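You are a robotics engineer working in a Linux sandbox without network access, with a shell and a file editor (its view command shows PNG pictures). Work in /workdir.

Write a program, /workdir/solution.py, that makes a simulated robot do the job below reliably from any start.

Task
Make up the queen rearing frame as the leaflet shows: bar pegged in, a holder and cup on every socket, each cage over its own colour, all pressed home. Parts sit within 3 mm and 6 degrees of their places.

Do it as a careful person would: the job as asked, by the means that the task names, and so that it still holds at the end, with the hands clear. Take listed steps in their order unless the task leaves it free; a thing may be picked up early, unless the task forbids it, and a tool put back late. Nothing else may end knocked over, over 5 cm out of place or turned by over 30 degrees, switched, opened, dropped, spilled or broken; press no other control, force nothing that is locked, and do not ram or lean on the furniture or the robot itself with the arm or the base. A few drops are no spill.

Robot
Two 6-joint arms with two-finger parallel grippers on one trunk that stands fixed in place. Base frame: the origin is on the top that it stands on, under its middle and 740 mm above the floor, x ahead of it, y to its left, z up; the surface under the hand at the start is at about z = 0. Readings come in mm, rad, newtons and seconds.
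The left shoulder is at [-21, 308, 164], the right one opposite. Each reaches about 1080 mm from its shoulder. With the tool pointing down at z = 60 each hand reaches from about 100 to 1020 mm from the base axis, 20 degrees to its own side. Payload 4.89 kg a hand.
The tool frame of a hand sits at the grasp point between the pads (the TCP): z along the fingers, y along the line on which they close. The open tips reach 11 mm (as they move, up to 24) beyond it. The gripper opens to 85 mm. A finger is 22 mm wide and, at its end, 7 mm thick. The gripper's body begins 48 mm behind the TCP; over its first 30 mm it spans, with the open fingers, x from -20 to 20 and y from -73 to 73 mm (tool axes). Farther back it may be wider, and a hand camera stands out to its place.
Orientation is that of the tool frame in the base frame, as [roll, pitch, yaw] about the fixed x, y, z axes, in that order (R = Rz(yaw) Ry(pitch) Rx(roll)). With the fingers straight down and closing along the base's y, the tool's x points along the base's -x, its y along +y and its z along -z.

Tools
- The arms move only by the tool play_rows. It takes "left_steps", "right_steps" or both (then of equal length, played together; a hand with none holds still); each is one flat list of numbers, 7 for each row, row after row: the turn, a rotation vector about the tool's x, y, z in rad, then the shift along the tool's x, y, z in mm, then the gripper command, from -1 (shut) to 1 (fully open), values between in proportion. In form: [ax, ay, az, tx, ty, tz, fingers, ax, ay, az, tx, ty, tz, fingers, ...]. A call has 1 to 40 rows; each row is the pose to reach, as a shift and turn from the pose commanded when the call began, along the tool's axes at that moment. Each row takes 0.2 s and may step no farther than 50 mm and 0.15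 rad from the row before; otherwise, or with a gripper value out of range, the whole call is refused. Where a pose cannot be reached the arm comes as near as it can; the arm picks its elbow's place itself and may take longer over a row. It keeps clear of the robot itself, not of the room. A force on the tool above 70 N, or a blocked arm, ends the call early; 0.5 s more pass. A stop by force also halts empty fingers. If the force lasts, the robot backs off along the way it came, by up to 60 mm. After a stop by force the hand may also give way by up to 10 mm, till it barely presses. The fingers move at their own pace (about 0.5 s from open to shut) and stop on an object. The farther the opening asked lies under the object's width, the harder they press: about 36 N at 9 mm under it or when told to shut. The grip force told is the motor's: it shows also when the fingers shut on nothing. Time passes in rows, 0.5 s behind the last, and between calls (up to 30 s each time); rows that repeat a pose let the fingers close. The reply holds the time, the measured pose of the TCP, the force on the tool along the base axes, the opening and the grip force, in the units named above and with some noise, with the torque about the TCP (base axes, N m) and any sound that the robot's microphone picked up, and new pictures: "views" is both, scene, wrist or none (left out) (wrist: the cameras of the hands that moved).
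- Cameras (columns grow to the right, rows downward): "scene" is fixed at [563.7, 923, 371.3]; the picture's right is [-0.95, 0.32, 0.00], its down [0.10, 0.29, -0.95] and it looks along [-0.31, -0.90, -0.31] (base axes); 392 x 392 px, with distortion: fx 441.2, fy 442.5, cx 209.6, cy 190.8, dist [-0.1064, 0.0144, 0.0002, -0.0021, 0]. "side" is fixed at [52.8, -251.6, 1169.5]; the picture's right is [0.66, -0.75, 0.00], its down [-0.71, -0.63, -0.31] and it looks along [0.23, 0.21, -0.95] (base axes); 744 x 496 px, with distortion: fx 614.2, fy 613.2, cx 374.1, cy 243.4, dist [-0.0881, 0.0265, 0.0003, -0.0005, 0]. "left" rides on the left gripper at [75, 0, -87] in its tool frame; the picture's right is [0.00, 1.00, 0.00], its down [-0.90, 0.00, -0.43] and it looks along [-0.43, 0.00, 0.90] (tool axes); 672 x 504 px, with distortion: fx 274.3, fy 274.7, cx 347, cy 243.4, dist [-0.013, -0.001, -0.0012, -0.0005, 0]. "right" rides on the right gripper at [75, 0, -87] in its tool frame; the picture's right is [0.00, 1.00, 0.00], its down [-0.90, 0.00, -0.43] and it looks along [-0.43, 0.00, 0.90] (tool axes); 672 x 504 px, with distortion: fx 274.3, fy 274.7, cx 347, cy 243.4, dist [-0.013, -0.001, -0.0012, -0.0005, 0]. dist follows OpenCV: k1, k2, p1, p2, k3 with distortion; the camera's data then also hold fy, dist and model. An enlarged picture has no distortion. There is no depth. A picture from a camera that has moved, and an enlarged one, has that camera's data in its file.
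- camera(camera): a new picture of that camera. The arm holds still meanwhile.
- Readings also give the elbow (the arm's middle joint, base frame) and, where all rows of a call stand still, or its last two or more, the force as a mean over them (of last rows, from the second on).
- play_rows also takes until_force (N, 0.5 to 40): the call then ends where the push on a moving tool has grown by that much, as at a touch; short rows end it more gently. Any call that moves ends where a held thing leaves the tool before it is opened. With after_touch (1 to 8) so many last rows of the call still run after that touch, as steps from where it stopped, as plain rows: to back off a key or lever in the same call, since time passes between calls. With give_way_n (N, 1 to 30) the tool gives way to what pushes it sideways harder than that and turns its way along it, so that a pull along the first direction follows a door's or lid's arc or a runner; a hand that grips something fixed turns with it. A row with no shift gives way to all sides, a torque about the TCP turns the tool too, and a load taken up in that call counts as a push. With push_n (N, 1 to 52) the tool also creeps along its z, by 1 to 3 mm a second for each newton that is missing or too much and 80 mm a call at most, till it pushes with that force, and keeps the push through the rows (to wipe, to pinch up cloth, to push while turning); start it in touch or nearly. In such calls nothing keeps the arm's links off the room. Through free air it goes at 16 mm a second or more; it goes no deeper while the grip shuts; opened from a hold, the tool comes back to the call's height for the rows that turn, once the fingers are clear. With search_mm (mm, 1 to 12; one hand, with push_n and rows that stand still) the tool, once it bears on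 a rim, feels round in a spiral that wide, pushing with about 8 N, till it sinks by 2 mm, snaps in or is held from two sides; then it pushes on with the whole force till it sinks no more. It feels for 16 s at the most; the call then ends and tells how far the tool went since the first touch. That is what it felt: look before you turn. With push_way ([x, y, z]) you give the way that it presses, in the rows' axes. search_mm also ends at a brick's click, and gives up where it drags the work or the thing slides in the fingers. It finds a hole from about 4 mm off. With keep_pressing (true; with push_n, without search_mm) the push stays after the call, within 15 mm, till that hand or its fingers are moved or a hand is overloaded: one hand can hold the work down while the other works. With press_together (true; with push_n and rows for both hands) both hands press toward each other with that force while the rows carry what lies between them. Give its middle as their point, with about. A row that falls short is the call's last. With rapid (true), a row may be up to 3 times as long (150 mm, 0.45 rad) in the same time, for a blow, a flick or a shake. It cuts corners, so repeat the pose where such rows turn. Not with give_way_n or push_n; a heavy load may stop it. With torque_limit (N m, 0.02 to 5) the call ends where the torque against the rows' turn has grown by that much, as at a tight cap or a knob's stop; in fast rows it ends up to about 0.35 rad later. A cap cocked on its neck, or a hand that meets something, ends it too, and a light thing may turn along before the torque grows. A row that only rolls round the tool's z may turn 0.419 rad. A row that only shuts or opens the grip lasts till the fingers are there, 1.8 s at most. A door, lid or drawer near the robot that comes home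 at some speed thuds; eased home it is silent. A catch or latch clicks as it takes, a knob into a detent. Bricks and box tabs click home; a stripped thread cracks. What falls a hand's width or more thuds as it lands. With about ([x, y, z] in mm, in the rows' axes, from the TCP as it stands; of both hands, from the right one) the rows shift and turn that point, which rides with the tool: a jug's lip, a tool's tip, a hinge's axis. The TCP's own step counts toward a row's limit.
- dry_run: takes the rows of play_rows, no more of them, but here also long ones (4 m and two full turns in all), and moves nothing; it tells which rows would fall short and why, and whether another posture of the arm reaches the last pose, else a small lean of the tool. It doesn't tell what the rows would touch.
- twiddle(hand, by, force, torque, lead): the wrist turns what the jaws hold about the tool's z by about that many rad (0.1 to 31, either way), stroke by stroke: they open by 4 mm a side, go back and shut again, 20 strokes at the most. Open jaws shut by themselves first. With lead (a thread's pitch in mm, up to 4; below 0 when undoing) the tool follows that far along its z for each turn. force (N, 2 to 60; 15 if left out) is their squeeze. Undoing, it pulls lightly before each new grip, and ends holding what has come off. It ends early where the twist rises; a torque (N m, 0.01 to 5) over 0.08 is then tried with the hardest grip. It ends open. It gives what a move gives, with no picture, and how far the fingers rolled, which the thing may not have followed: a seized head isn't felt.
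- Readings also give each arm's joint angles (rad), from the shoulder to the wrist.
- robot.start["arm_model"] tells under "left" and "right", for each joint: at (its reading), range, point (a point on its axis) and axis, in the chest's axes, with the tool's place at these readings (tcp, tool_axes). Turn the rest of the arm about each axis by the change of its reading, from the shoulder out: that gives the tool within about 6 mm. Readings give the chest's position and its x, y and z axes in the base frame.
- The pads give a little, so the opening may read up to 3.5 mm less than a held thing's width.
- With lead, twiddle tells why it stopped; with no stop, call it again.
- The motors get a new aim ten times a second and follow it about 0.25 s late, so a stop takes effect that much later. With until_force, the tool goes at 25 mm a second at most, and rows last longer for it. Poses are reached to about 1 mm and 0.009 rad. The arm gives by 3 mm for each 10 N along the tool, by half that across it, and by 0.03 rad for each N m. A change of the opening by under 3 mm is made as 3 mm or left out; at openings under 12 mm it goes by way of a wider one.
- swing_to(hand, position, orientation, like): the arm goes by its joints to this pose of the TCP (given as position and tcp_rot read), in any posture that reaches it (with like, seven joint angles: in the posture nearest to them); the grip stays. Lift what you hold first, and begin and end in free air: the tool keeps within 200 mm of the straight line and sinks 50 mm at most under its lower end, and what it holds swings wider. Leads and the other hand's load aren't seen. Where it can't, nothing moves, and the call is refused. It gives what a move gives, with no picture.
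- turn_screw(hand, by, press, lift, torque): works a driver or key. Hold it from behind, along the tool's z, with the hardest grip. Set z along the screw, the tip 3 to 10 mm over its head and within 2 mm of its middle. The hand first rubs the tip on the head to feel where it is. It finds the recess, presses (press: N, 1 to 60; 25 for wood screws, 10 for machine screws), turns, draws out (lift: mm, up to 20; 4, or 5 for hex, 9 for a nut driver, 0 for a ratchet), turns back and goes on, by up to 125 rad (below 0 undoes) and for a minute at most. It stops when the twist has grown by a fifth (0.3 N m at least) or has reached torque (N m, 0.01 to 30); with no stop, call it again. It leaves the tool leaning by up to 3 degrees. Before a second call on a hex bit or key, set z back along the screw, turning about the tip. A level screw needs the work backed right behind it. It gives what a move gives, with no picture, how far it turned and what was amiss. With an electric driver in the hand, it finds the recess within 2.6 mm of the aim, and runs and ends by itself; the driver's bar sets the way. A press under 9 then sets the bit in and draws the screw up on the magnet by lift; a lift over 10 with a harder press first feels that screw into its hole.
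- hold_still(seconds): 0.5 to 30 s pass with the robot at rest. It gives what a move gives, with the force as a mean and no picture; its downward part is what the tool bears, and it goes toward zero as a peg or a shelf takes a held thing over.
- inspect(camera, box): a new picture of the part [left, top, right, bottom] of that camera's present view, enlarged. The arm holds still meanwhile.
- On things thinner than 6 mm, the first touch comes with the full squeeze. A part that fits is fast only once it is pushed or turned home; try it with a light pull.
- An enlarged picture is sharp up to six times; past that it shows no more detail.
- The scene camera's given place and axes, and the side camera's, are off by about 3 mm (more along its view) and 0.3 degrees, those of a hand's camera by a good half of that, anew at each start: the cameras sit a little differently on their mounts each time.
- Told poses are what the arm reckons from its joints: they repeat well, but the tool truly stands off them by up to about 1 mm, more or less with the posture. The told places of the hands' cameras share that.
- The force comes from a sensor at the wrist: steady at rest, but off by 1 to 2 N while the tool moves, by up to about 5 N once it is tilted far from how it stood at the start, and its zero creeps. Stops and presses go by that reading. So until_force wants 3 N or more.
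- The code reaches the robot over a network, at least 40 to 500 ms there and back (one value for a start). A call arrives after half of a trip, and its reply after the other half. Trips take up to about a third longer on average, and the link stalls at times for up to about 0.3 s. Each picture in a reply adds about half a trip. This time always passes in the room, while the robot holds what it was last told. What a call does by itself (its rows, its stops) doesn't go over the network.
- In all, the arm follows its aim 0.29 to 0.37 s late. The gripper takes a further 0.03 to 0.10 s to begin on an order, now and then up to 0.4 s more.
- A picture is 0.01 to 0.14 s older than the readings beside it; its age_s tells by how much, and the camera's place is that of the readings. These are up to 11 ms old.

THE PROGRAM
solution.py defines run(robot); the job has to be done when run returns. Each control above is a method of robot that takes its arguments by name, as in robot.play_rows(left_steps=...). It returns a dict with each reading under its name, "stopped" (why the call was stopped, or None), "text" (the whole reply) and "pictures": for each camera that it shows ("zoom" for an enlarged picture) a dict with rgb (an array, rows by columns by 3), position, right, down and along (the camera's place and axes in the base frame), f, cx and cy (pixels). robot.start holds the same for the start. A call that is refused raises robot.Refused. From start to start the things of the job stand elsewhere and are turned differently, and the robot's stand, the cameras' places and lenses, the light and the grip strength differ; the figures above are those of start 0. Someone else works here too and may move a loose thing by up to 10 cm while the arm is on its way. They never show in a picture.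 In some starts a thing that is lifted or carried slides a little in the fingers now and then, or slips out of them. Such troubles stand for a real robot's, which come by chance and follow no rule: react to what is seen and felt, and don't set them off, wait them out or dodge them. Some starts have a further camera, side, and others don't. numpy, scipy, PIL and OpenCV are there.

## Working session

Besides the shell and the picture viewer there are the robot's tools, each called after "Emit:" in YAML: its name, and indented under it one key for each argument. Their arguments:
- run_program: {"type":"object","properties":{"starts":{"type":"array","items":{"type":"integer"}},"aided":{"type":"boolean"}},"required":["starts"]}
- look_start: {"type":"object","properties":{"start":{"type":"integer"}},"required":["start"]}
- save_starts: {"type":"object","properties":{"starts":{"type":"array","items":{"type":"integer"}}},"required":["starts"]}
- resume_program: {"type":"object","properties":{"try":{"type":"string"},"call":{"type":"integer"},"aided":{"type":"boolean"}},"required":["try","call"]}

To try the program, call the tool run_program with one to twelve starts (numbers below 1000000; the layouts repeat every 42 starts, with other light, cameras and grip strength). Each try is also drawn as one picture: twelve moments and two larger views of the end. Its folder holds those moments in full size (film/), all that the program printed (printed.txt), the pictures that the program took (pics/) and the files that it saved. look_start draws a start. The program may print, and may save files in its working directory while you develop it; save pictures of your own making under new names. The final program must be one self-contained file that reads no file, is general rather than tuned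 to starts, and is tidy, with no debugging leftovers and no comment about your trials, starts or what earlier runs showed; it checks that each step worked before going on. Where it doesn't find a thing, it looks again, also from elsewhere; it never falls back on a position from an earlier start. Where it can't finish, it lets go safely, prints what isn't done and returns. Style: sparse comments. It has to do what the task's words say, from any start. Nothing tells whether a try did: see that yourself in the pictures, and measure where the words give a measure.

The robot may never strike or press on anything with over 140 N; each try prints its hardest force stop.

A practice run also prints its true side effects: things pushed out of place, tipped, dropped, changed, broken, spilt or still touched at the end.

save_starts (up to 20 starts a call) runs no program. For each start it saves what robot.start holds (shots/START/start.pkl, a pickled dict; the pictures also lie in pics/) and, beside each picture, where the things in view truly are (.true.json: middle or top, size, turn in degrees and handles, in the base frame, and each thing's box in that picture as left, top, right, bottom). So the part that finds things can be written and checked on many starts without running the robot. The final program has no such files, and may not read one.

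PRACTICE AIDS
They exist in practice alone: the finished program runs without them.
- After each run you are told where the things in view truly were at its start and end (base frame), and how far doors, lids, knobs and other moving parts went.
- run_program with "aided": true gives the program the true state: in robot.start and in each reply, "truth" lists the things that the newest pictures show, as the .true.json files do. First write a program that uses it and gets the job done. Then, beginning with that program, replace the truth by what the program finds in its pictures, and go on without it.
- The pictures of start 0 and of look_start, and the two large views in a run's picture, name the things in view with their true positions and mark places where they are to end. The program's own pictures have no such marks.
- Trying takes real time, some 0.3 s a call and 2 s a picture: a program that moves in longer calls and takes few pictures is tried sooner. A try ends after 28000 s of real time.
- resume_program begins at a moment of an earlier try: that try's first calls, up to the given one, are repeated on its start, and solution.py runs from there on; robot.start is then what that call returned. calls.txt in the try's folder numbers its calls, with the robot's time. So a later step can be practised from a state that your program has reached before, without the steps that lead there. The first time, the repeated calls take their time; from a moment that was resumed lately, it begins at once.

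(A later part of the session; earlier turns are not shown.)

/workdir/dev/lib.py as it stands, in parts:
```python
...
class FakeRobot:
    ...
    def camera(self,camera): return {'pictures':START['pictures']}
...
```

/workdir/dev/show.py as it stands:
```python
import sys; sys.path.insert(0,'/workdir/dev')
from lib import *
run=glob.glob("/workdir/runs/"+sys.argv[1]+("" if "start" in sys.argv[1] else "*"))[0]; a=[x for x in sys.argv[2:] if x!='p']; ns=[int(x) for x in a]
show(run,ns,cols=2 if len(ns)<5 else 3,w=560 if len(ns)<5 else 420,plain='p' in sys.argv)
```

```bash
cd /workdir; cat dev/l.sh; dev/l.sh 032 21 400 900 zzz | cut -c1-190
```

```text
#!/bin/bash
# l.sh run start from to
awk -v a=$3 -v b=$4 '$1+0>=a && $1+0<=b' /workdir/runs/$1_start$2/log.txt | grep -v "${5:-   push}" | awk '/^ *[0-9]+ +view/{v=v" v"$3; next} {print $0 v; v=""}' | tr -s ' ' | cut -c1-190
 401 push 11.30 [0. 0. 0.] 0.00 
 402 push 8.60 [-0.3 -0.9 1. ] 0.00 
 404 push 4.50 [-0.3 0.2 0.3] 0.00 
 406 push 2.80 [-0.8 0.7 5.4] 0.00 
 407 push 2.70 [-0.1 1.7 14.1] 0.00 
 409 PRESS bar -0.30 14.00 
 411 SEAT the peg at the white end 1 MB 264 cpu 58
 411 direct 1.27
 411 pick peg [515.7 216. 15.3] [-0.8 0.6 0. ] left tool [-0. -0. -1.] hold [ 1. -0. -0.] [-55.5 0. 19. ] open 9.00 short 0
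 418 follow [-0.1 0. 0.2] 0.40 0.62 v80
 425 follow [ 0.3 -0.3 -0.5] 0.60 0.61 v81
 434 grip [-0.2 0. -0.8] 13.90 [-0.3 -0. 1.8]
 438 in hand [0.1 0.4 0.3] -0.00 0.59 v82
 438 wide [0.1 0.4 0.3] -0.00 0.69
 438 frame [-0.3 -0.7 -0.5] -0.04 0.62 v83
 446 in hand [ 0.1 -0.2 -0. ] -0.10 0.61 v84
 446 wide [ 0.1 -0.2 -0. ] -0.10 0.71
 446 frame [-0.4 0.2 -0.2] 0.08 0.62 v85
 453 push 45.80 [0. 0. 0.] 13.90 
 455 push 42.40 [ 0.3 -0.3 -0.6] 13.90 
 457 push 39.00 [ 0. -0.5 -0.5] 13.90 
 459 push 35.90 [-0.1 -0.4 -0.4] 13.90 
 460 push 31.50 [-0.1 -0.5 -0.8] 13.90 
 462 push 28.30 [ 0.1 -0. -0.7] 13.90 
 464 push 24.80 [ 0.8 0.7 -0.9] 13.90 
 465 push 21.80 [-0.1 1.1 -1. ] 13.90 
 467 push 18.50 [-0.1 -0.2 -0.3] 13.90 
 469 push 14.90 [ 0.1 0.2 -0.1] 13.90 
 471 push 10.40 [-0.4 -0.1 -0.8] 13.90 
 472 push 7.40 [-0.4 -0.1 -0.3] 13.90 
 474 push 3.80 [-0.5 -0.3 -0.8] 13.90 
 476 push 0.90 [-1.7 0.1 -0.3] 13.90 
 477 push -0.10 [-2.9 -0.3 0.1] 13.90 
 479 frame wide 2.50 0.59 [0.8 0.5 0.1] 0.59 v86 v87
 479 frame wide 5 0.59 [ 0.8 -4.7 0.2] 0.51
 479 frame wide 8 0.59 [ 0.7 -7.6 0.2] 0.50
 479 frame wide 12 0.59 [ 0.8 -11.2 0.1] 0.45
 479 frame wide 4 0.59 [1. 0.5 0.1] 0.59
 479 frame [0.8 0.4 0.1] 0.06 0.59
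 479 peg short -0.54 0
 499 frame [ 0.5 -0.3 0.4] -0.28 0.91 v88
 499 stands [-0.1 -0.3 -0.8] 0.50 0.77
 511 push 10.00 [0. 0. 0.] 0.00 
 513 push 7.80 [0.3 0.5 0.3] 0.00 
 515 push 5.50 [ 0.2 -0.3 -0.2] 0.00 
 516 push 3.30 [-0.2 -0.6 -0.5] 0.00 
 518 push 0.50 [-3.4 0.2 0.8] 0.00 
 520 frame wide 2.50 0.08 [ 2.5 0.1 -0. ] 0.13 v89 v90
 520 frame wide 5 0.08 [ 4.8 0. -0. ] 0.17
 520 frame wide 8 0.17 [ 8.9 -0.1 0. ] 0.23
 520 frame wide 12 0.23 [14.6 -0.5 -0. ] 0.41
 520 frame wide 4 0.41 [12.3 -0.3 0. ] 0.52
 520 frame [12.3 -0.3 0. ] -8.28 0.52
 520 TAP 27.83 3.38 1.00
 520 push 30.70 [-0.8 -0. -0.3] 0.00 
 528 push 28.90 [-0.2 0.3 -1.1] 0.00 
 529 push 26.80 [ 0.2 -0.6 -0.6] 0.00 
 531 push 23.70 [-0.1 -0.3 -0.3] 0.00 
 533 push 21.10 [-1.3 0.7 -0.3] 0.00 
 534 push 20.10 [-0.8 0.6 -0.3] 0.00 
 536 push 17.70 [-1.1 -0. -0.4] 0.00 
 538 push 16.70 [-0.4 0.6 -0.1] 0.00 
 540 push 14.50 [0.2 0.2 0.3] 0.00 
 541 push 11.30 [-0.1 0.4 -0.2] 0.00 
 543 push 8.80 [ 0.6 0.2 -0.8] 0.00 
 545 push 6.50 [-0.7 0.2 -0.5] 0.00 
 546 push 3.80 [-0.4 0.3 -0.5] 0.00 
 548 push 1.50 [ 0. -0.1 -0.8] 0.00 
 550 push -0.40 [ 0.1 0.2 -0.9] 0.00 
 550 frame wide 2.50 0.47 [-2. 0.3 -0.2] 0.48 v91 v92
 550 frame wide 5 0.47 [-2.8 -4.6 -0.2] 0.48
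 550 frame wide 8 0.47 [ 7.3 -1.3 -0.3] 0.62
 550 frame [ 7.3 -1.3 -0.3] -0.12 0.62
 550 TAP 4.26 -0.07 1.00
 550 push 7.10 [ 0.1 0.2 -0.9] 0.00 
 556 push 4.70 [ 0.2 -0.3 -0.3] 0.00 
 557 push 2.70 [-2.8 0.5 0.3] 0.00 
 559 push 1.90 [-3. 1.1 1. ] 0.00 
 561 push 1.50 [-3. -0.5 1. ] 0.00 
 563 push 0.40 [-3.3 1.1 1. ] 0.00 
 564 push -0.80 [-3.4 0.4 0.8] 0.00 
 566 frame wide 2.50 0.36 [ 2.2 -0.4 -0.1] 0.59 v93 v94
 566 frame wide 5 0.59 [ 3.2 4.5 -0.2] 0.60
 566 frame wide 8 0.59 [ 3.8 7.4 -0.2] 0.60
 566 frame wide 12 0.59 [ 4.6 11.5 -0.2] 0.55
 566 frame wide 4 0.59 [ 2.1 -0.4 -0.2] 0.61
 566 frame [ 2.2 -0.4 -0.1] -0.93 0.59
 566 TAP 0.61 3.42 1.00
 576 SEAT the peg at the blue end 1 MB 264 cpu 87
 576 direct 1.04
 576 pick peg [389.2 355.7 14.8] [-0.7 0.7 -0. ] left tool [-0. -0. -1.] hold [ 1. -0. 0.] [-55.5 0. 19. ] open 9.00 short 0
 580 follow [-4. -4.8 -0. ] 2.80 0.56 v95
 580 SETBACK the peg lies a little differently
 580 SEAT the peg at the blue end 2 MB 264 cpu 87
 580 direct 1.03
 580 pick peg [384.6 350.2 14.7] [-0.8 0.7 -0. ] left tool [-0. -0. -1.] hold [ 1. -0. 0.] [-55.5 0. 19. ] open 9.00 short 0
 583 follow [-0. -0. -0.1] 0.20 0.59 v96
 589 follow [ 0.5 -0.2 -0.4] 0.40 0.62 v97
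 599 grip [0.1 0. 0. ] 13.90 [-0.8 0.2 -0.3]
 605 in hand [-0. 0.2 -0.6] 0.10 0.66 v98
 605 frame [ 0.6 -2.6 -0.6] -0.12 0.69 v99
 613 in hand [ 0.1 -0.2 0.3] -0.00 0.75 v100
 613 frame [-0.4 0.3 -0.3] -0.17 0.68 v101
 619 push 47.10 [0. 0. 0.] 13.90 
 621 push 42.90 [-1. -0.1 0. ] 13.90 
 623 push 39.90 [-0.7 -0.1 0.2] 13.90 
 624 push 36.70 [-1.6 -0. -0.8] 13.90 
 626 push 35.70 [-0.7 -0.3 -1. ] 13.90 
 628 push 32.70 [-0.9 -0.6 -0.5] 13.90 
 629 push 28.50 [-1.2 -0.5 -0. ] 13.90 
 631 push 27.20 [-1.3 -0.8 -0.5] 13.90 
 633 push 26.30 [-1. -0.9 -0.1] 13.90 
 635 push 23.30 [-1.3 0.8 -0.2] 13.90 
 636 push 22.50 [-1.6 1. 0.1] 13.90 
 638 push 21.50 [-1.7 0.6 -0.6] 13.90 
 640 push 20.60 [-1.9 0.8 -0.7] 13.90 
 642 push 19.60 [-1.7 0.7 -1.1] 13.90 
 643 push 17.70 [-1.5 0.6 -0.2] 13.90 
 645 push 16.80 [-1.8 0.8 -0.6] 13.90 
 647 push 15.90 [-1.4 0.6 -0.4] 13.90 
 648 push 14.40 [-1. 0.2 0.1] 13.90 
 650 push 13.80 [-0.8 0. -0.4] 13.90 
 652 push 10.50 [-1.2 0.1 0.1] 13.90 
 654 push 9.50 [-1.6 0.4 -0.2] 13.90 
 655 push 8.40 [-0.8 -0.3 -0.5] 13.90 
 657 push 5.30 [-1.2 0.3 -0.3] 13.90 
 659 push 4.10 [-1.3 0.2 -1. ] 13.90 
 660 push 3.20 [-1.1 0.7 -0.2] 13.90 
 662 push 2.00 [-1. 0.5 -0. ] 13.90 
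 664 push 0.90 [-1.4 -0.4 0.1] 13.90 
 666 push 0.50 [-3.9 0.2 0.8] 13.90 
 667 frame [ 0.5 -0.5 -0.5] -0.04 0.62 v102 v103
 667 peg short -0.13 0
 683 frame [-0.4 0.4 0.2] 0.31 0.94 v104
 683 stands [-0.2 0.1 -1. ] 0.90 0.67
 705 push 10.30 [0. 0. 0.] 0.00 
 707 push 8.10 [ 0. -0.7 -0.4] 0.00 
 709 push 4.90 [-0.4 -1. -0.2] 0.00 
 710 push 2.60 [-1.1 -0.5 -0.4] 0.00 
 712 push 1.70 [-0.3 -0.2 -0.2] 0.00 
 714 push -0.30 [ 0.7 -0.8 0.2] 0.00 
 714 frame wide 2.50 0.15 [-0.6 -2.8 0. ] 0.16 v105 v106
 714 frame wide 5 0.15 [3.7 2.4 0. ] 0.18
 714 frame wide 8 0.15 [-1.4 -8. -0. ] 0.17
 714 frame wide 12 0.15 [12.1 -2.5 -0. ] 0.18
 714 frame wide 4 0.15 [-4. 0.9 0. ] 0.17
 714 frame [0.2 0.1 0. ] -0.25 0.15
 723 SETBACK the frame is not where it was
 772 survey: frame [397.1 -86.4 0. ] 0.79
 783 frame [0.1 0.4 0. ] 0.13 0.66 v131 v132
 783 mat [379.5 233.9 -0. ] -0.32 0.56
 783 mat [ 380. -376.3 -0. ] 0.12 0.55
 801 patch white [ 95. -349.] 37 [('holder', 0.0, 0.0), ('cage', 0.0, 0.0)] v133 v134
 810 patch red [ 494. -147.] 783 [('cage', 0.75, 0.95)] v135 v136
 810 -> red cage [ 494.6 -147.4 11.5] [1. 0.2 0. ]
 822 short [118. 500. 247.5] [-0.9 -0.9 2.4 1.2 2.2 1.9] [127.3 502.8 250.8] [-0.9 -0.9 2.4 1.2 2.2 1.8] 2
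 822 look failed the left arm did not arrive: it fell short
 828 patch white [ 91. 511.] 95 [('holder', 0.06, 0.27), ('cage', 0.06, 0.08)] v137 v138
 828 SEAT the peg at the blue end 3 MB 269 cpu 110
 843 frame [-0.2 0.1 0.2] -0.01 0.92 v139
 843 stands [-1.6 -0.9 -0.6] 1.00 0.43
 865 push 12.00 [0. 0. 0.] 0.00 
 867 push 9.90 [-0.1 -0. -0.7] 0.00 
 869 push 6.80 [-1.1 0. -0.2] 0.00 
 870 push 5.30 [-1.1 -0.5 0.1] 0.00 
 872 push 4.50 [-0.5 -0.3 -0.1] 0.00 
 874 push 3.10 [-3.5 -1. -0.4] 0.00 
 875 frame [ 0.5 -0.3 -0.1] -0.18 0.65 v140 v141
 875 TAP 0.18 3.43 -1.00
 880 SEAT the holder on blue 1 MB 269 cpu 111
 880 direct 13.36
 880 direct 4.94
 880 pick holder [244.3 168.1 16. ] [ 0. -1. -0.] left tool [-0. 0.9 -0.5] hold [-0.5 -0. -0.9] [ 1.2 0. 34. ] open 9.00 short 0.00
 890 follow [ 0.3 -0.1 0.1] 1.00 0.87 v142
 896 follow [-0. 0.1 -0.1] 0.30 0.85 v143
```

```bash
cd /workdir; python3 dev/show.py 032_start21 88 89 90 104 105 106; grep -n "view 8[6-9]\|view 9[0-4]\|view 10[2-7]" runs/032_start21/log.txt; sed -n '225,275p' runs/032_start21/calls.txt | cut -c1-200
```

```text
165: 479         view 86 sight_in call 243
166: 479         view 87 frame_past call 244
174: 499         view 88 look call 249
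182: 520         view 89 tap_peg call 261
183: 520         view 90 tap_peg call 262
206: 550         view 91 tap_peg call 277
207: 550         view 92 tap_peg call 278
220: 566         view 93 tap_peg call 286
221: 566         view 94 tap_peg call 287
279: 667         view 102 sight_in call 345
280: 667         view 103 frame_past call 346
283: 683         view 104 look call 351
292: 714         view 105 tap_peg call 365
293: 714         view 106 tap_peg call 366
225 448.0 s camera
226 449.7 s play_rows
227 451.0 s play_rows
228 452.3 s play_rows
229 453.8 s play_rows
230 455.5 s play_rows
231 457.2 s play_rows
232 459.0 s play_rows
233 460.7 s play_rows
234 462.4 s play_rows
235 464.1 s play_rows
236 465.8 s play_rows
237 467.5 s play_rows
238 469.2 s play_rows
239 471.0 s play_rows
240 472.7 s play_rows
241 474.4 s play_rows
242 476.1 s play_rows
243 477.8 s play_rows
244 479.5 s play_rows
245 479.9 s inspect
246 480.4 s camera
247 493.6 s play_rows
248 495.8 s play_rows
249 497.7 s play_rows
250 499.6 s play_rows
251 500.0 s inspect
252 502.6 s play_rows
253 504.7 s play_rows
254 507.4 s play_rows
255 508.7 s play_rows
256 510.0 s play_rows
257 511.5 s play_rows
258 513.3 s play_rows
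259 515.0 s play_rows
260 516.7 s play_rows
261 518.4 s play_rows
262 520.1 s play_rows
263 520.4 s inspect
264 520.9 s camera
265 528.0 s play_rows
266 529.7 s play_rows
267 531.4 s play_rows
268 533.1 s play_rows
269 534.8 s play_rows
270 536.5 s play_rows
271 538.3 s play_rows
272 540.0 s play_rows
273 541.7 s play_rows
274 543.4 s play_rows
275 545.1 s play_rows
```

View /workdir/tmp/a.png

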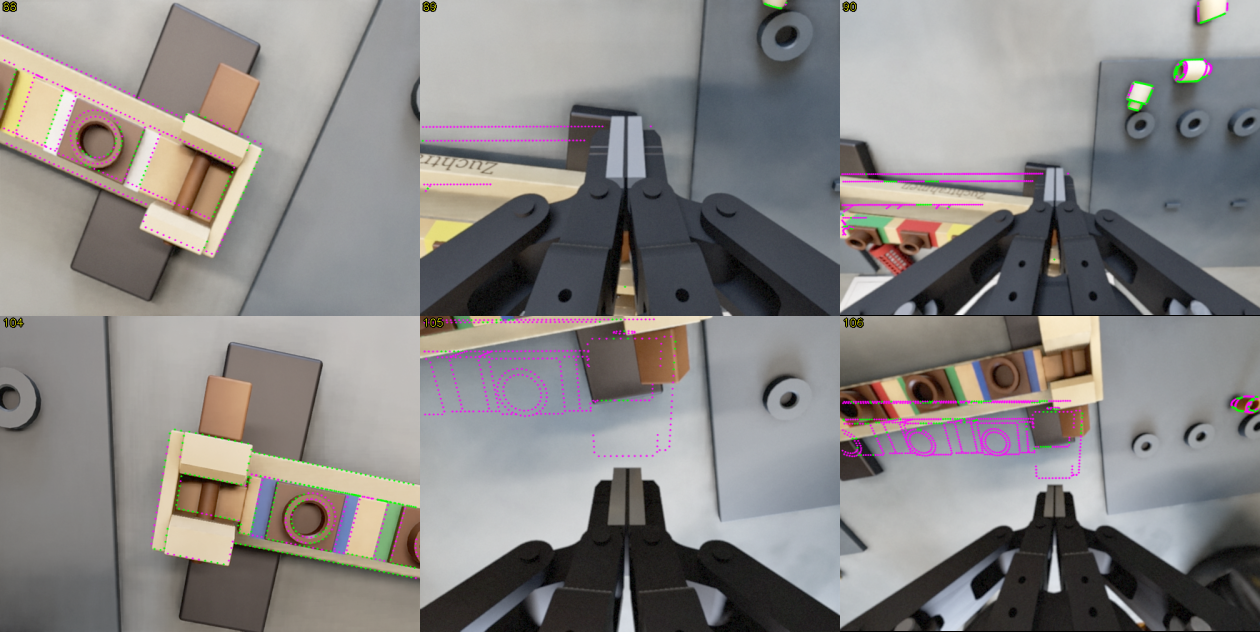

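```bash
cd /workdir; cat > solution.py <<'E'
def run(robot):
    r = robot.camera(camera="left")
    for t in r.get("truth", []):
        print(t)
    print({k: v for k, v in robot.start.items() if k not in ("pictures", "arm_model", "truth", "text")})
E
```

```text
(no output)
```

Emit:
resume_program:
  try: "032_start21"
  call: 260
  aided: true

```text
start 21: the program ran to its end; ended at 517 s after 1 calls; force stops 0; side effects: queen peg2 is still touched; picture: runs/033_start21/film.png
truly, at the start (base frame, mm): rearing frame middle [357.0, -69.0, 41.0], turned -91.0 degrees; cell bar middle [465.0, 235.0, 19.0], turned -90.0 degrees; locking peg middle [389.0, 356.0, 15.0], turned -134.0 degrees; locking peg middle [516.0, 216.0, 15.0], turned -128.0 degrees; cell cup middle [343.0, -354.0, 17.0], turned -10.0 degrees; cell cup middle [440.0, -362.0, 17.0], turned 33.0 degrees; cell cup middle [500.0, -441.0, 17.0], turned 32.0 degrees; cell cup middle [468.0, -369.0, 17.0], turned -76.0 degrees; cell cup middle [507.0, -498.0, 17.0], turned -85.0 degrees; cup holder middle [240.0, 262.0, 16.0], turned 52.0 degrees; queen cage middle [383.0, -491.0, 19.0], turned -178.0 degrees; cup holder middle [135.0, 275.0, 8.0], turned -115.0 degrees; queen cage middle [455.0, -438.0, 20.0], turned 123.0 degrees; cup holder middle [245.0, 168.0, 16.0], turned 0.0 degrees; queen cage middle [484.0, -184.0, 12.0], turned 11.0 degrees; cup holder middle [264.0, 127.0, 16.0], turned 76.0 degrees
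truly, at the end (base frame, mm): rearing frame middle [358.0, -69.0, 41.0], turned -91.0 degrees; cell bar middle [358.0, -69.0, 61.0], turned -91.0 degrees; locking peg middle [385.0, 350.0, 15.0], turned -131.0 degrees; locking peg middle [354.0, 53.0, 66.0], turned -91.0 degrees; cell cup middle [343.0, -354.0, 17.0], turned -10.0 degrees; cell cup middle [440.0, -362.0, 17.0], turned 33.0 degrees; cell cup middle [500.0, -441.0, 17.0], turned 32.0 degrees; cell cup middle [468.0, -369.0, 17.0], turned -76.0 degrees; cell cup middle [507.0, -498.0, 17.0], turned -85.0 degrees; cup holder middle [240.0, 262.0, 16.0], turned 52.0 degrees; queen cage middle [383.0, -491.0, 19.0], turned -178.0 degrees; cup holder middle [135.0, 275.0, 8.0], turned -115.0 degrees; queen cage middle [455.0, -438.0, 20.0], turned 123.0 degrees; cup holder middle [245.0, 168.0, 16.0], turned 0.0 degrees; queen cage middle [484.0, -184.0, 12.0], turned 11.0 degrees; cup holder middle [264.0, 127.0, 16.0], turned 76.0 degrees
tre': [343.0, -354.0, 17.0], 'size': [12.0, 12.0, 17.0], 'yaw': -10.0, 'tilt': 0, 'foot_top_z': [8.0, 25.0]}
{'name': 'cell cup', 'centre': [440.0, -362.0, 17.0], 'size': [12.0, 12.0, 17.0], 'yaw': 33.0, 'tilt': 0, 'foot_top_z': [8.0, 25.0]}
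{'name': 'cell cup', 'centre': [500.0, -441.0, 17.0], 'size': [12.0, 12.0, 17.0], 'yaw': 32.0, 'tilt': 0, 'foot_top_z': [8.0, 25.0]}
{'name': 'cell cup', 'centre': [468.0, -369.0, 17.0], 'size': [12.0, 12.0, 17.0], 'yaw': -76.0, 'tilt': 0, 'foot_top_z': [8.0, 25.0]}
{'name': 'cell cup', 'centre': [507.0, -498.0, 17.0], 'size': [12.0, 12.0, 17.0], 'yaw': -85.0, 'tilt': 0, 'foot_top_z': [8.0, 25.0]}
{'name': 'cup holder', 'centre': [240.0, 262.0, 16.0], 'size': [16.0, 16.0, 21.0], 'yaw': 52.0, 'tilt': 90, 'foot_top_z': [7.0, 26.0]}
{'name': 'queen cage', 'centre': [383.0, -491.0, 19.0], 'size': [24.0, 24.0, 68.0], 'yaw': -178.0, 'tilt': 90, 'foot_top_z': [4.0, 34.0]}
{'name': 'cup holder', 'centre': [135.0, 275.0, 8.0], 'size': [16.0, 16.0, 21.0], 'yaw': -115.0, 'tilt': 90, 'foot_top_z': [0.0, 16.0]}
{'name': 'queen cage', 'centre': [455.0, -438.0, 20.0], 'size': [24.0, 24.0, 68.0], 'yaw': 123.0, 'tilt': 89, 'foot_top_z': [4.0, 35.0]}
{'name': 'cup holder', 'centre': [245.0, 168.0, 16.0], 'size': [16.0, 16.0, 21.0], 'yaw': 0.0, 'tilt': 90, 'foot_top_z': [6.0, 25.0]}
{'name': 'queen cage', 'centre': [484.0, -184.0, 12.0], 'size': [24.0, 24.0, 68.0], 'yaw': 11.0, 'tilt': 90, 'foot_top_z': [0.0, 24.0]}
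{'name': 'cup holder', 'centre': [264.0, 127.0, 16.0], 'size': [16.0, 16.0, 21.0], 'yaw': 76.0, 'tilt': 90, 'foot_top_z': [6.0, 25.0]}
{'stopped': None, 'clock': 516.7, 'left_position': [312.6, 54.6, 84.9], 'left_tcp_rot': [-3.14, 0.004, 3.115], 'left_force': [-0.6, -0.3, -0.2], 'left_mean force': [-0.94, -0.52, 0.11], 'left_ft_torque': [-0.03, 0.12, 0.03], 'left_width': 0.0, 'left_grip_force': 24.7, 'left_joint angles': [0.66, 0.072, 0.0, 2.229, 2.304, 1.573, 0.634], 'left_elbow': [80.0, 395.8, 588.0], 'right_position': [339.3, -638.3, 331.7], 'right_tcp_rot': [-3.133, 0.002, 3.136], 'right_force': [-0.1, -0.1, -0.4], 'right_mean force': [0.19, -0.1, -0.34], 'right_ft_torque': [0.01, -0.04, -0.01], 'right_width': 85.3, 'right_grip_force': 0.1, 'right_joint angles': [-1.049, -0.398, 0.0, 1.925, 1.534, 1.573, -1.044], 'right_elbow': [-16.0, -273.0, 556.2], "left joints allow a turn about the tool's z of": [3.665, -2.269], 'chest position': [-0.1, -0.0, 164.1], 'chest axes': [[1.0, 0.0, 0.0], [0.0, 1.0, 0.0], [0.0, 0.0, 1.0]]}
```

Emit:
resume_program:
  try: "032_start21"
  call: 261
  aided: false

```text
start 21: the program ran to its end; ended at 519 s after 1 calls; force stops 0; side effects: queen peg2 is still touched; picture: runs/034_start21/film.png
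truly, at the start (base frame, mm): rearing frame middle [357.0, -69.0, 41.0], turned -91.0 degrees; cell bar middle [465.0, 235.0, 19.0], turned -90.0 degrees; locking peg middle [389.0, 356.0, 15.0], turned -134.0 degrees; locking peg middle [516.0, 216.0, 15.0], turned -128.0 degrees; cell cup middle [343.0, -354.0, 17.0], turned -10.0 degrees; cell cup middle [440.0, -362.0, 17.0], turned 33.0 degrees; cell cup middle [500.0, -441.0, 17.0], turned 32.0 degrees; cell cup middle [468.0, -369.0, 17.0], turned -76.0 degrees; cell cup middle [507.0, -498.0, 17.0], turned -85.0 degrees; cup holder middle [240.0, 262.0, 16.0], turned 52.0 degrees; queen cage middle [383.0, -491.0, 19.0], turned -178.0 degrees; cup holder middle [135.0, 275.0, 8.0], turned -115.0 degrees; queen cage middle [455.0, -438.0, 20.0], turned 123.0 degrees; cup holder middle [245.0, 168.0, 16.0], turned 0.0 degrees; queen cage middle [484.0, -184.0, 12.0], turned 11.0 degrees; cup holder middle [264.0, 127.0, 16.0], turned 76.0 degrees
truly, at the end (base frame, mm): rearing frame middle [359.0, -69.0, 41.0], turned -92.0 degrees; cell bar middle [359.0, -69.0, 61.0], turned -92.0 degrees; locking peg middle [385.0, 350.0, 15.0], turned -131.0 degrees; locking peg middle [356.0, 53.0, 66.0], turned -92.0 degrees; cell cup middle [343.0, -354.0, 17.0], turned -10.0 degrees; cell cup middle [440.0, -362.0, 17.0], turned 33.0 degrees; cell cup middle [500.0, -441.0, 17.0], turned 32.0 degrees; cell cup middle [468.0, -369.0, 17.0], turned -76.0 degrees; cell cup middle [507.0, -498.0, 17.0], turned -85.0 degrees; cup holder middle [240.0, 262.0, 16.0], turned 52.0 degrees; queen cage middle [383.0, -491.0, 19.0], turned -178.0 degrees; cup holder middle [135.0, 275.0, 8.0], turned -115.0 degrees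; queen cage middle [455.0, -438.0, 20.0], turned 123.0 degrees; cup holder middle [245.0, 168.0, 16.0], turned 0.0 degrees; queen cage middle [484.0, -184.0, 12.0], turned 11.0 degrees; cup holder middle [264.0, 127.0, 16.0], turned 76.0 degrees
{'stopped': None, 'clock': 518.4, 'left_position': [315.1, 54.6, 85.0], 'left_tcp_rot': [-3.141, 0.002, 3.115], 'left_force': [-4.2, 0.5, 1.7], 'left_mean force': [-4.14, 0.23, 1.46], 'left_ft_torque': [-0.04, -0.11, 0.03], 'left_width': 0.0, 'left_grip_force': 24.7, 'left_joint angles': [0.656, 0.075, 0.0, 2.224, 2.3, 1.571, 0.63], 'left_elbow': [81.0, 394.8, 588.0], 'right_position': [339.3, -638.3, 331.7], 'right_tcp_rot': [-3.133, 0.002, 3.136], 'right_force': [0.3, 0.3, -0.6], 'right_mean force': [0.14, -0.13, -0.31], 'right_ft_torque': [-0.04, 0.03, 0.0], 'right_width': 85.3, 'right_grip_force': 0.1, 'right_joint angles': [-1.049, -0.398, 0.0, 1.925, 1.534, 1.573, -1.044], 'right_elbow': [-16.0, -273.0, 556.2], "left joints allow a turn about the tool's z of": [3.665, -2.269], 'chest position': [-0.1, -0.0, 164.1], 'chest axes': [[1.0, 0.0, 0.0], [0.0, 1.0, 0.0], [0.0, 0.0, 1.0]]}
```

```bash
cd /workdir; dev/l.sh 032 23 440 640 zzz | cut -c1-150; ls runs/032_start21
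```

```text
 440 push 35.50 [ 0.5 0.3 -1.3] 13.90 
 442 push 32.20 [ 0.5 0.1 -0.5] 13.90 
 444 push 28.30 [ 0.2 0.2 -0.7] 13.90 
 445 push 25.50 [ 0.3 -0.2 -0.2] 13.90 
 447 push 21.40 [ 0.2 -0.1 -0.3] 13.90 
 449 push 18.10 [ 0.5 -0.3 -0.3] 13.90 
 450 push 14.20 [ 0.4 0.1 -0.3] 13.90 
 452 push 11.10 [ 0.6 -0.5 -0.3] 13.90 
 454 push 7.90 [ 0.4 -0.1 0. ] 13.90 
 455 push 3.60 [ 0.4 -0.1 -0. ] 13.90 
 457 push 0.50 [ 0.3 0. -0.2] 13.90 
 459 push 0.10 [1.4 2.4 0.2] 13.90 
 460 frame [-0.7 -0.2 0. ] -0.20 0.82 v88 v89
 460 peg short -0.40 0
 475 frame [ 1.3 -1.5 0.1] -0.07 0.89 v90
 475 stands [ 0.5 0.1 -1.1] 1.00 0.56
 495 push 10.30 [0. 0. 0.] 0.00 
 496 push 7.90 [-0.6 0. -0.2] 0.00 
 498 push 5.60 [-0.3 -0. -0.4] 0.00 
 499 push 4.10 [0.3 2.5 0.2] 0.00 
 501 frame [ 0.2 1.3 -0.3] 0.00 0.89 v91 v92
 501 TAP -0.26 2.56 1.00
 505 SEAT the peg at the blue end 1 MB 269 cpu 62
 505 direct 1.52
 505 pick peg [425.1 171.3 14.2] [-0.1 -1. 0. ] left tool [-0. -0. -1.] hold [ 1. -0. 0.] [-55.5 -0. 19. ] open 9.00 short 0
 514 follow [-0.1 0.4 0.3] 0.50 0.73 v93
 517 follow [-0. 0.6 0.1] 0.20 0.68 v94
 525 grip [-0.5 0. -0.3] 13.90 [ 0.4 -0.6 -0.1]
 535 in hand [0.1 0.2 0.2] 0.40 0.56 v95
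 535 wide [0.1 0.2 0.2] 0.40 0.66
 535 frame wide 2.50 0.22 [-2.1 1.5 0. ] 0.23 v96
 535 frame wide 5 0.22 [-1.8 2.6 -0. ] 0.23
 535 frame wide 8 0.22 [-3.7 -3.8 -0. ] 0.26
 535 frame wide 12 0.22 [-3. -5.3 0.1] 0.26
 535 frame wide 4 0.22 [-5.8 3.6 0.1] 0.23
 535 frame [-2.4 0.5 -0. ] 0.36 0.22
 535 SETBACK the frame is not where it was
 561 push 11.50 [0. 0. 0.] 13.90 
 562 push 9.30 [ 0.2 0.3 -0. ] 13.90 
 564 push 7.70 [ 0.1 0.2 -0.1] 13.90 
 566 push 5.50 [ 0.1 -0.2 -0.2] 13.90 
 567 push 3.50 [0.2 0. 0.2] 13.90 
 569 push 1.40 [-0.2 0.2 0.2] 13.90 
 570 push 1.40 [-1.4 0.5 5.3] 13.90 
 585 patch orange [424. 165.] 260 [('cup', 0.36, 0.84), ('peg', 0.69, 0.91)] v97 v98 v99 v100
 585 -> peg [423.6 172.7 14.4] [-0.1 -1. -0. ]
 591 patch white [200. -37.] 35 [('holder', 0.0, 0.0), ('cage', 0.0, 0.0)] v101 v102
 633 survey: frame [ 320.4 -112.7 0. ] 0.59
calls.txt
film
film.png
log.txt
pics
printed.txt
scenes.pkl
solution.py
views.pkl
```

```bash
cd /workdir; cat > solution.py <<'E'
def run(robot):
    def show(tag):
        r = robot.camera(camera="left")
        print(tag, [(t["name"][:5], t["centre"], t["yaw"]) for t in r.get("truth", []) if t["name"] in ("rearing frame", "locking peg")])
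    show("start")
    for i in range(3):
        r = robot.hold_still(seconds=1)
        print(r["left_position"], r["left_force"], r.get("heard"))
        show("held")
    for i in range(3):
        r = robot.play_rows(left_steps=[0, 0, 0, 0.35, 0, 0, -1] + [0, 0, 0, 0.7, 0, 0, -1] * 3)
        print(r["left_position"], r["left_force"], r.get("heard"))
        show("back")
E
```

```text
(no output)
```

Emit:
resume_program:
  try: "032_start21"
  call: 261
  aided: true

```text
start 21: the program ran to its end; ended at 533 s after 13 calls; force stops 0; side effects: none; picture: runs/035_start21/film.png
truly, at the start (base frame, mm): rearing frame middle [357.0, -69.0, 41.0], turned -91.0 degrees; cell bar middle [465.0, 235.0, 19.0], turned -90.0 degrees; locking peg middle [389.0, 356.0, 15.0], turned -134.0 degrees; locking peg middle [516.0, 216.0, 15.0], turned -128.0 degrees; cell cup middle [343.0, -354.0, 17.0], turned -10.0 degrees; cell cup middle [440.0, -362.0, 17.0], turned 33.0 degrees; cell cup middle [500.0, -441.0, 17.0], turned 32.0 degrees; cell cup middle [468.0, -369.0, 17.0], turned -76.0 degrees; cell cup middle [507.0, -498.0, 17.0], turned -85.0 degrees; cup holder middle [240.0, 262.0, 16.0], turned 52.0 degrees; queen cage middle [383.0, -491.0, 19.0], turned -178.0 degrees; cup holder middle [135.0, 275.0, 8.0], turned -115.0 degrees; queen cage middle [455.0, -438.0, 20.0], turned 123.0 degrees; cup holder middle [245.0, 168.0, 16.0], turned 0.0 degrees; queen cage middle [484.0, -184.0, 12.0], turned 11.0 degrees; cup holder middle [264.0, 127.0, 16.0], turned 76.0 degrees
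truly, at the end (base frame, mm): rearing frame middle [359.0, -69.0, 41.0], turned -92.0 degrees; cell bar middle [359.0, -69.0, 61.0], turned -92.0 degrees; locking peg middle [385.0, 350.0, 15.0], turned -131.0 degrees; locking peg middle [356.0, 53.0, 66.0], turned -92.0 degrees; cell cup middle [343.0, -354.0, 17.0], turned -10.0 degrees; cell cup middle [440.0, -362.0, 17.0], turned 33.0 degrees; cell cup middle [500.0, -441.0, 17.0], turned 32.0 degrees; cell cup middle [468.0, -369.0, 17.0], turned -76.0 degrees; cell cup middle [507.0, -498.0, 17.0], turned -85.0 degrees; cup holder middle [240.0, 262.0, 16.0], turned 52.0 degrees; queen cage middle [383.0, -491.0, 19.0], turned -178.0 degrees; cup holder middle [135.0, 275.0, 8.0], turned -115.0 degrees; queen cage middle [455.0, -438.0, 20.0], turned 123.0 degrees; cup holder middle [245.0, 168.0, 16.0], turned 0.0 degrees; queen cage middle [484.0, -184.0, 12.0], turned 11.0 degrees; cup holder middle [264.0, 127.0, 16.0], turned 76.0 degrees
start [('reari', [359.0, -69.0, 41.0], -92.0), ('locki', [385.0, 350.0, 15.0], -131.0), ('locki', [356.0, 53.0, 66.0], -92.0)]
[315.1, 54.6, 85.0] [-4.2, 0.1, 1.3] None
held [('reari', [359.0, -69.0, 41.0], -92.0), ('locki', [385.0, 350.0, 15.0], -131.0), ('locki', [356.0, 53.0, 66.0], -92.0)]
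[315.1, 54.6, 85.0] [-4.0, 0.2, 1.7] None
held [('reari', [359.0, -69.0, 41.0], -92.0), ('locki', [385.0, 350.0, 15.0], -131.0), ('locki', [356.0, 53.0, 66.0], -92.0)]
[315.2, 54.6, 85.0] [-3.9, 0.2, 1.5] None
held [('reari', [359.0, -69.0, 41.0], -92.0), ('locki', [385.0, 350.0, 15.0], -131.0), ('locki', [356.0, 53.0, 66.0], -92.0)]
[315.1, 53.9, 85.3] [-1.5, 0.8, 0.7] None
back [('reari', [359.0, -69.0, 41.0], -92.0), ('locki', [385.0, 350.0, 15.0], -131.0), ('locki', [356.0, 52.0, 66.0], -92.0)]
[314.2, 54.1, 85.1] [-0.9, 0.8, 0.0] None
back [('reari', [359.0, -69.0, 41.0], -92.0), ('locki', [385.0, 350.0, 15.0], -131.0), ('locki', [356.0, 53.0, 66.0], -92.0)]
[314.2, 54.1, 85.1] [-0.8, 1.0, 0.3] None
back [('reari', [359.0, -69.0, 41.0], -92.0), ('locki', [385.0, 350.0, 15.0], -131.0), ('locki', [356.0, 53.0, 66.0], -92.0)]
```

Emit:
resume_program:
  try: "032_start21"
  call: 262
  aided: true

```text
start 21: the program ran to its end; ended at 534 s after 13 calls; force stops 0; side effects: none; picture: runs/036_start21/film.png
truly, at the start (base frame, mm): rearing frame middle [357.0, -69.0, 41.0], turned -91.0 degrees; cell bar middle [465.0, 235.0, 19.0], turned -90.0 degrees; locking peg middle [389.0, 356.0, 15.0], turned -134.0 degrees; locking peg middle [516.0, 216.0, 15.0], turned -128.0 degrees; cell cup middle [343.0, -354.0, 17.0], turned -10.0 degrees; cell cup middle [440.0, -362.0, 17.0], turned 33.0 degrees; cell cup middle [500.0, -441.0, 17.0], turned 32.0 degrees; cell cup middle [468.0, -369.0, 17.0], turned -76.0 degrees; cell cup middle [507.0, -498.0, 17.0], turned -85.0 degrees; cup holder middle [240.0, 262.0, 16.0], turned 52.0 degrees; queen cage middle [383.0, -491.0, 19.0], turned -178.0 degrees; cup holder middle [135.0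, 275.0, 8.0], turned -115.0 degrees; queen cage middle [455.0, -438.0, 20.0], turned 123.0 degrees; cup holder middle [245.0, 168.0, 16.0], turned 0.0 degrees; queen cage middle [484.0, -184.0, 12.0], turned 11.0 degrees; cup holder middle [264.0, 127.0, 16.0], turned 76.0 degrees
truly, at the end (base frame, mm): rearing frame middle [377.0, -73.0, 41.0], turned -100.0 degrees; cell bar middle [378.0, -74.0, 61.0], turned -100.0 degrees; locking peg middle [385.0, 350.0, 15.0], turned -131.0 degrees; locking peg middle [388.0, 49.0, 66.0], turned 84.0 degrees; cell cup middle [343.0, -354.0, 17.0], turned -10.0 degrees; cell cup middle [440.0, -362.0, 17.0], turned 33.0 degrees; cell cup middle [500.0, -441.0, 17.0], turned 32.0 degrees; cell cup middle [468.0, -369.0, 17.0], turned -76.0 degrees; cell cup middle [507.0, -498.0, 17.0], turned -85.0 degrees; cup holder middle [240.0, 262.0, 16.0], turned 52.0 degrees; queen cage middle [383.0, -491.0, 19.0], turned -178.0 degrees; cup holder middle [135.0, 275.0, 8.0], turned -115.0 degrees; queen cage middle [455.0, -438.0, 20.0], turned 123.0 degrees; cup holder middle [245.0, 168.0, 16.0], turned 0.0 degrees; queen cage middle [484.0, -184.0, 12.0], turned 11.0 degrees; cup holder middle [264.0, 127.0, 16.0], turned 76.0 degrees
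start [('reari', [377.0, -73.0, 41.0], -100.0), ('locki', [385.0, 350.0, 15.0], -131.0), ('locki', [388.0, 49.0, 66.0], 84.0)]
[315.1, 54.6, 84.9] [-0.8, 0.0, -0.1] None
held [('reari', [377.0, -73.0, 41.0], -100.0), ('locki', [385.0, 350.0, 15.0], -131.0), ('locki', [388.0, 49.0, 66.0], 84.0)]
[315.1, 54.6, 84.9] [-0.8, -0.1, -0.1] None
held [('reari', [377.0, -73.0, 41.0], -100.0), ('locki', [385.0, 350.0, 15.0], -131.0), ('locki', [388.0, 49.0, 66.0], 84.0)]
[315.1, 54.6, 84.9] [-0.9, 0.0, 0.1] None
held [('reari', [377.0, -73.0, 41.0], -100.0), ('locki', [385.0, 350.0, 15.0], -131.0), ('locki', [388.0, 49.0, 66.0], 84.0)]
[314.8, 53.8, 86.1] [-1.0, 0.3, 0.0] None
back [('reari', [377.0, -73.0, 41.0], -100.0), ('locki', [385.0, 350.0, 15.0], -131.0), ('locki', [388.0, 49.0, 66.0], 84.0)]
[314.1, 53.8, 86.1] [-0.9, 0.1, -0.1] None
back [('reari', [377.0, -73.0, 41.0], -100.0), ('locki', [385.0, 350.0, 15.0], -131.0), ('locki', [388.0, 49.0, 66.0], 84.0)]
[313.0, 54.3, 86.0] [-1.0, -0.6, 0.0] None
back [('reari', [377.0, -73.0, 41.0], -100.0), ('locki', [385.0, 350.0, 15.0], -131.0), ('locki', [388.0, 49.0, 66.0], 84.0)]
```

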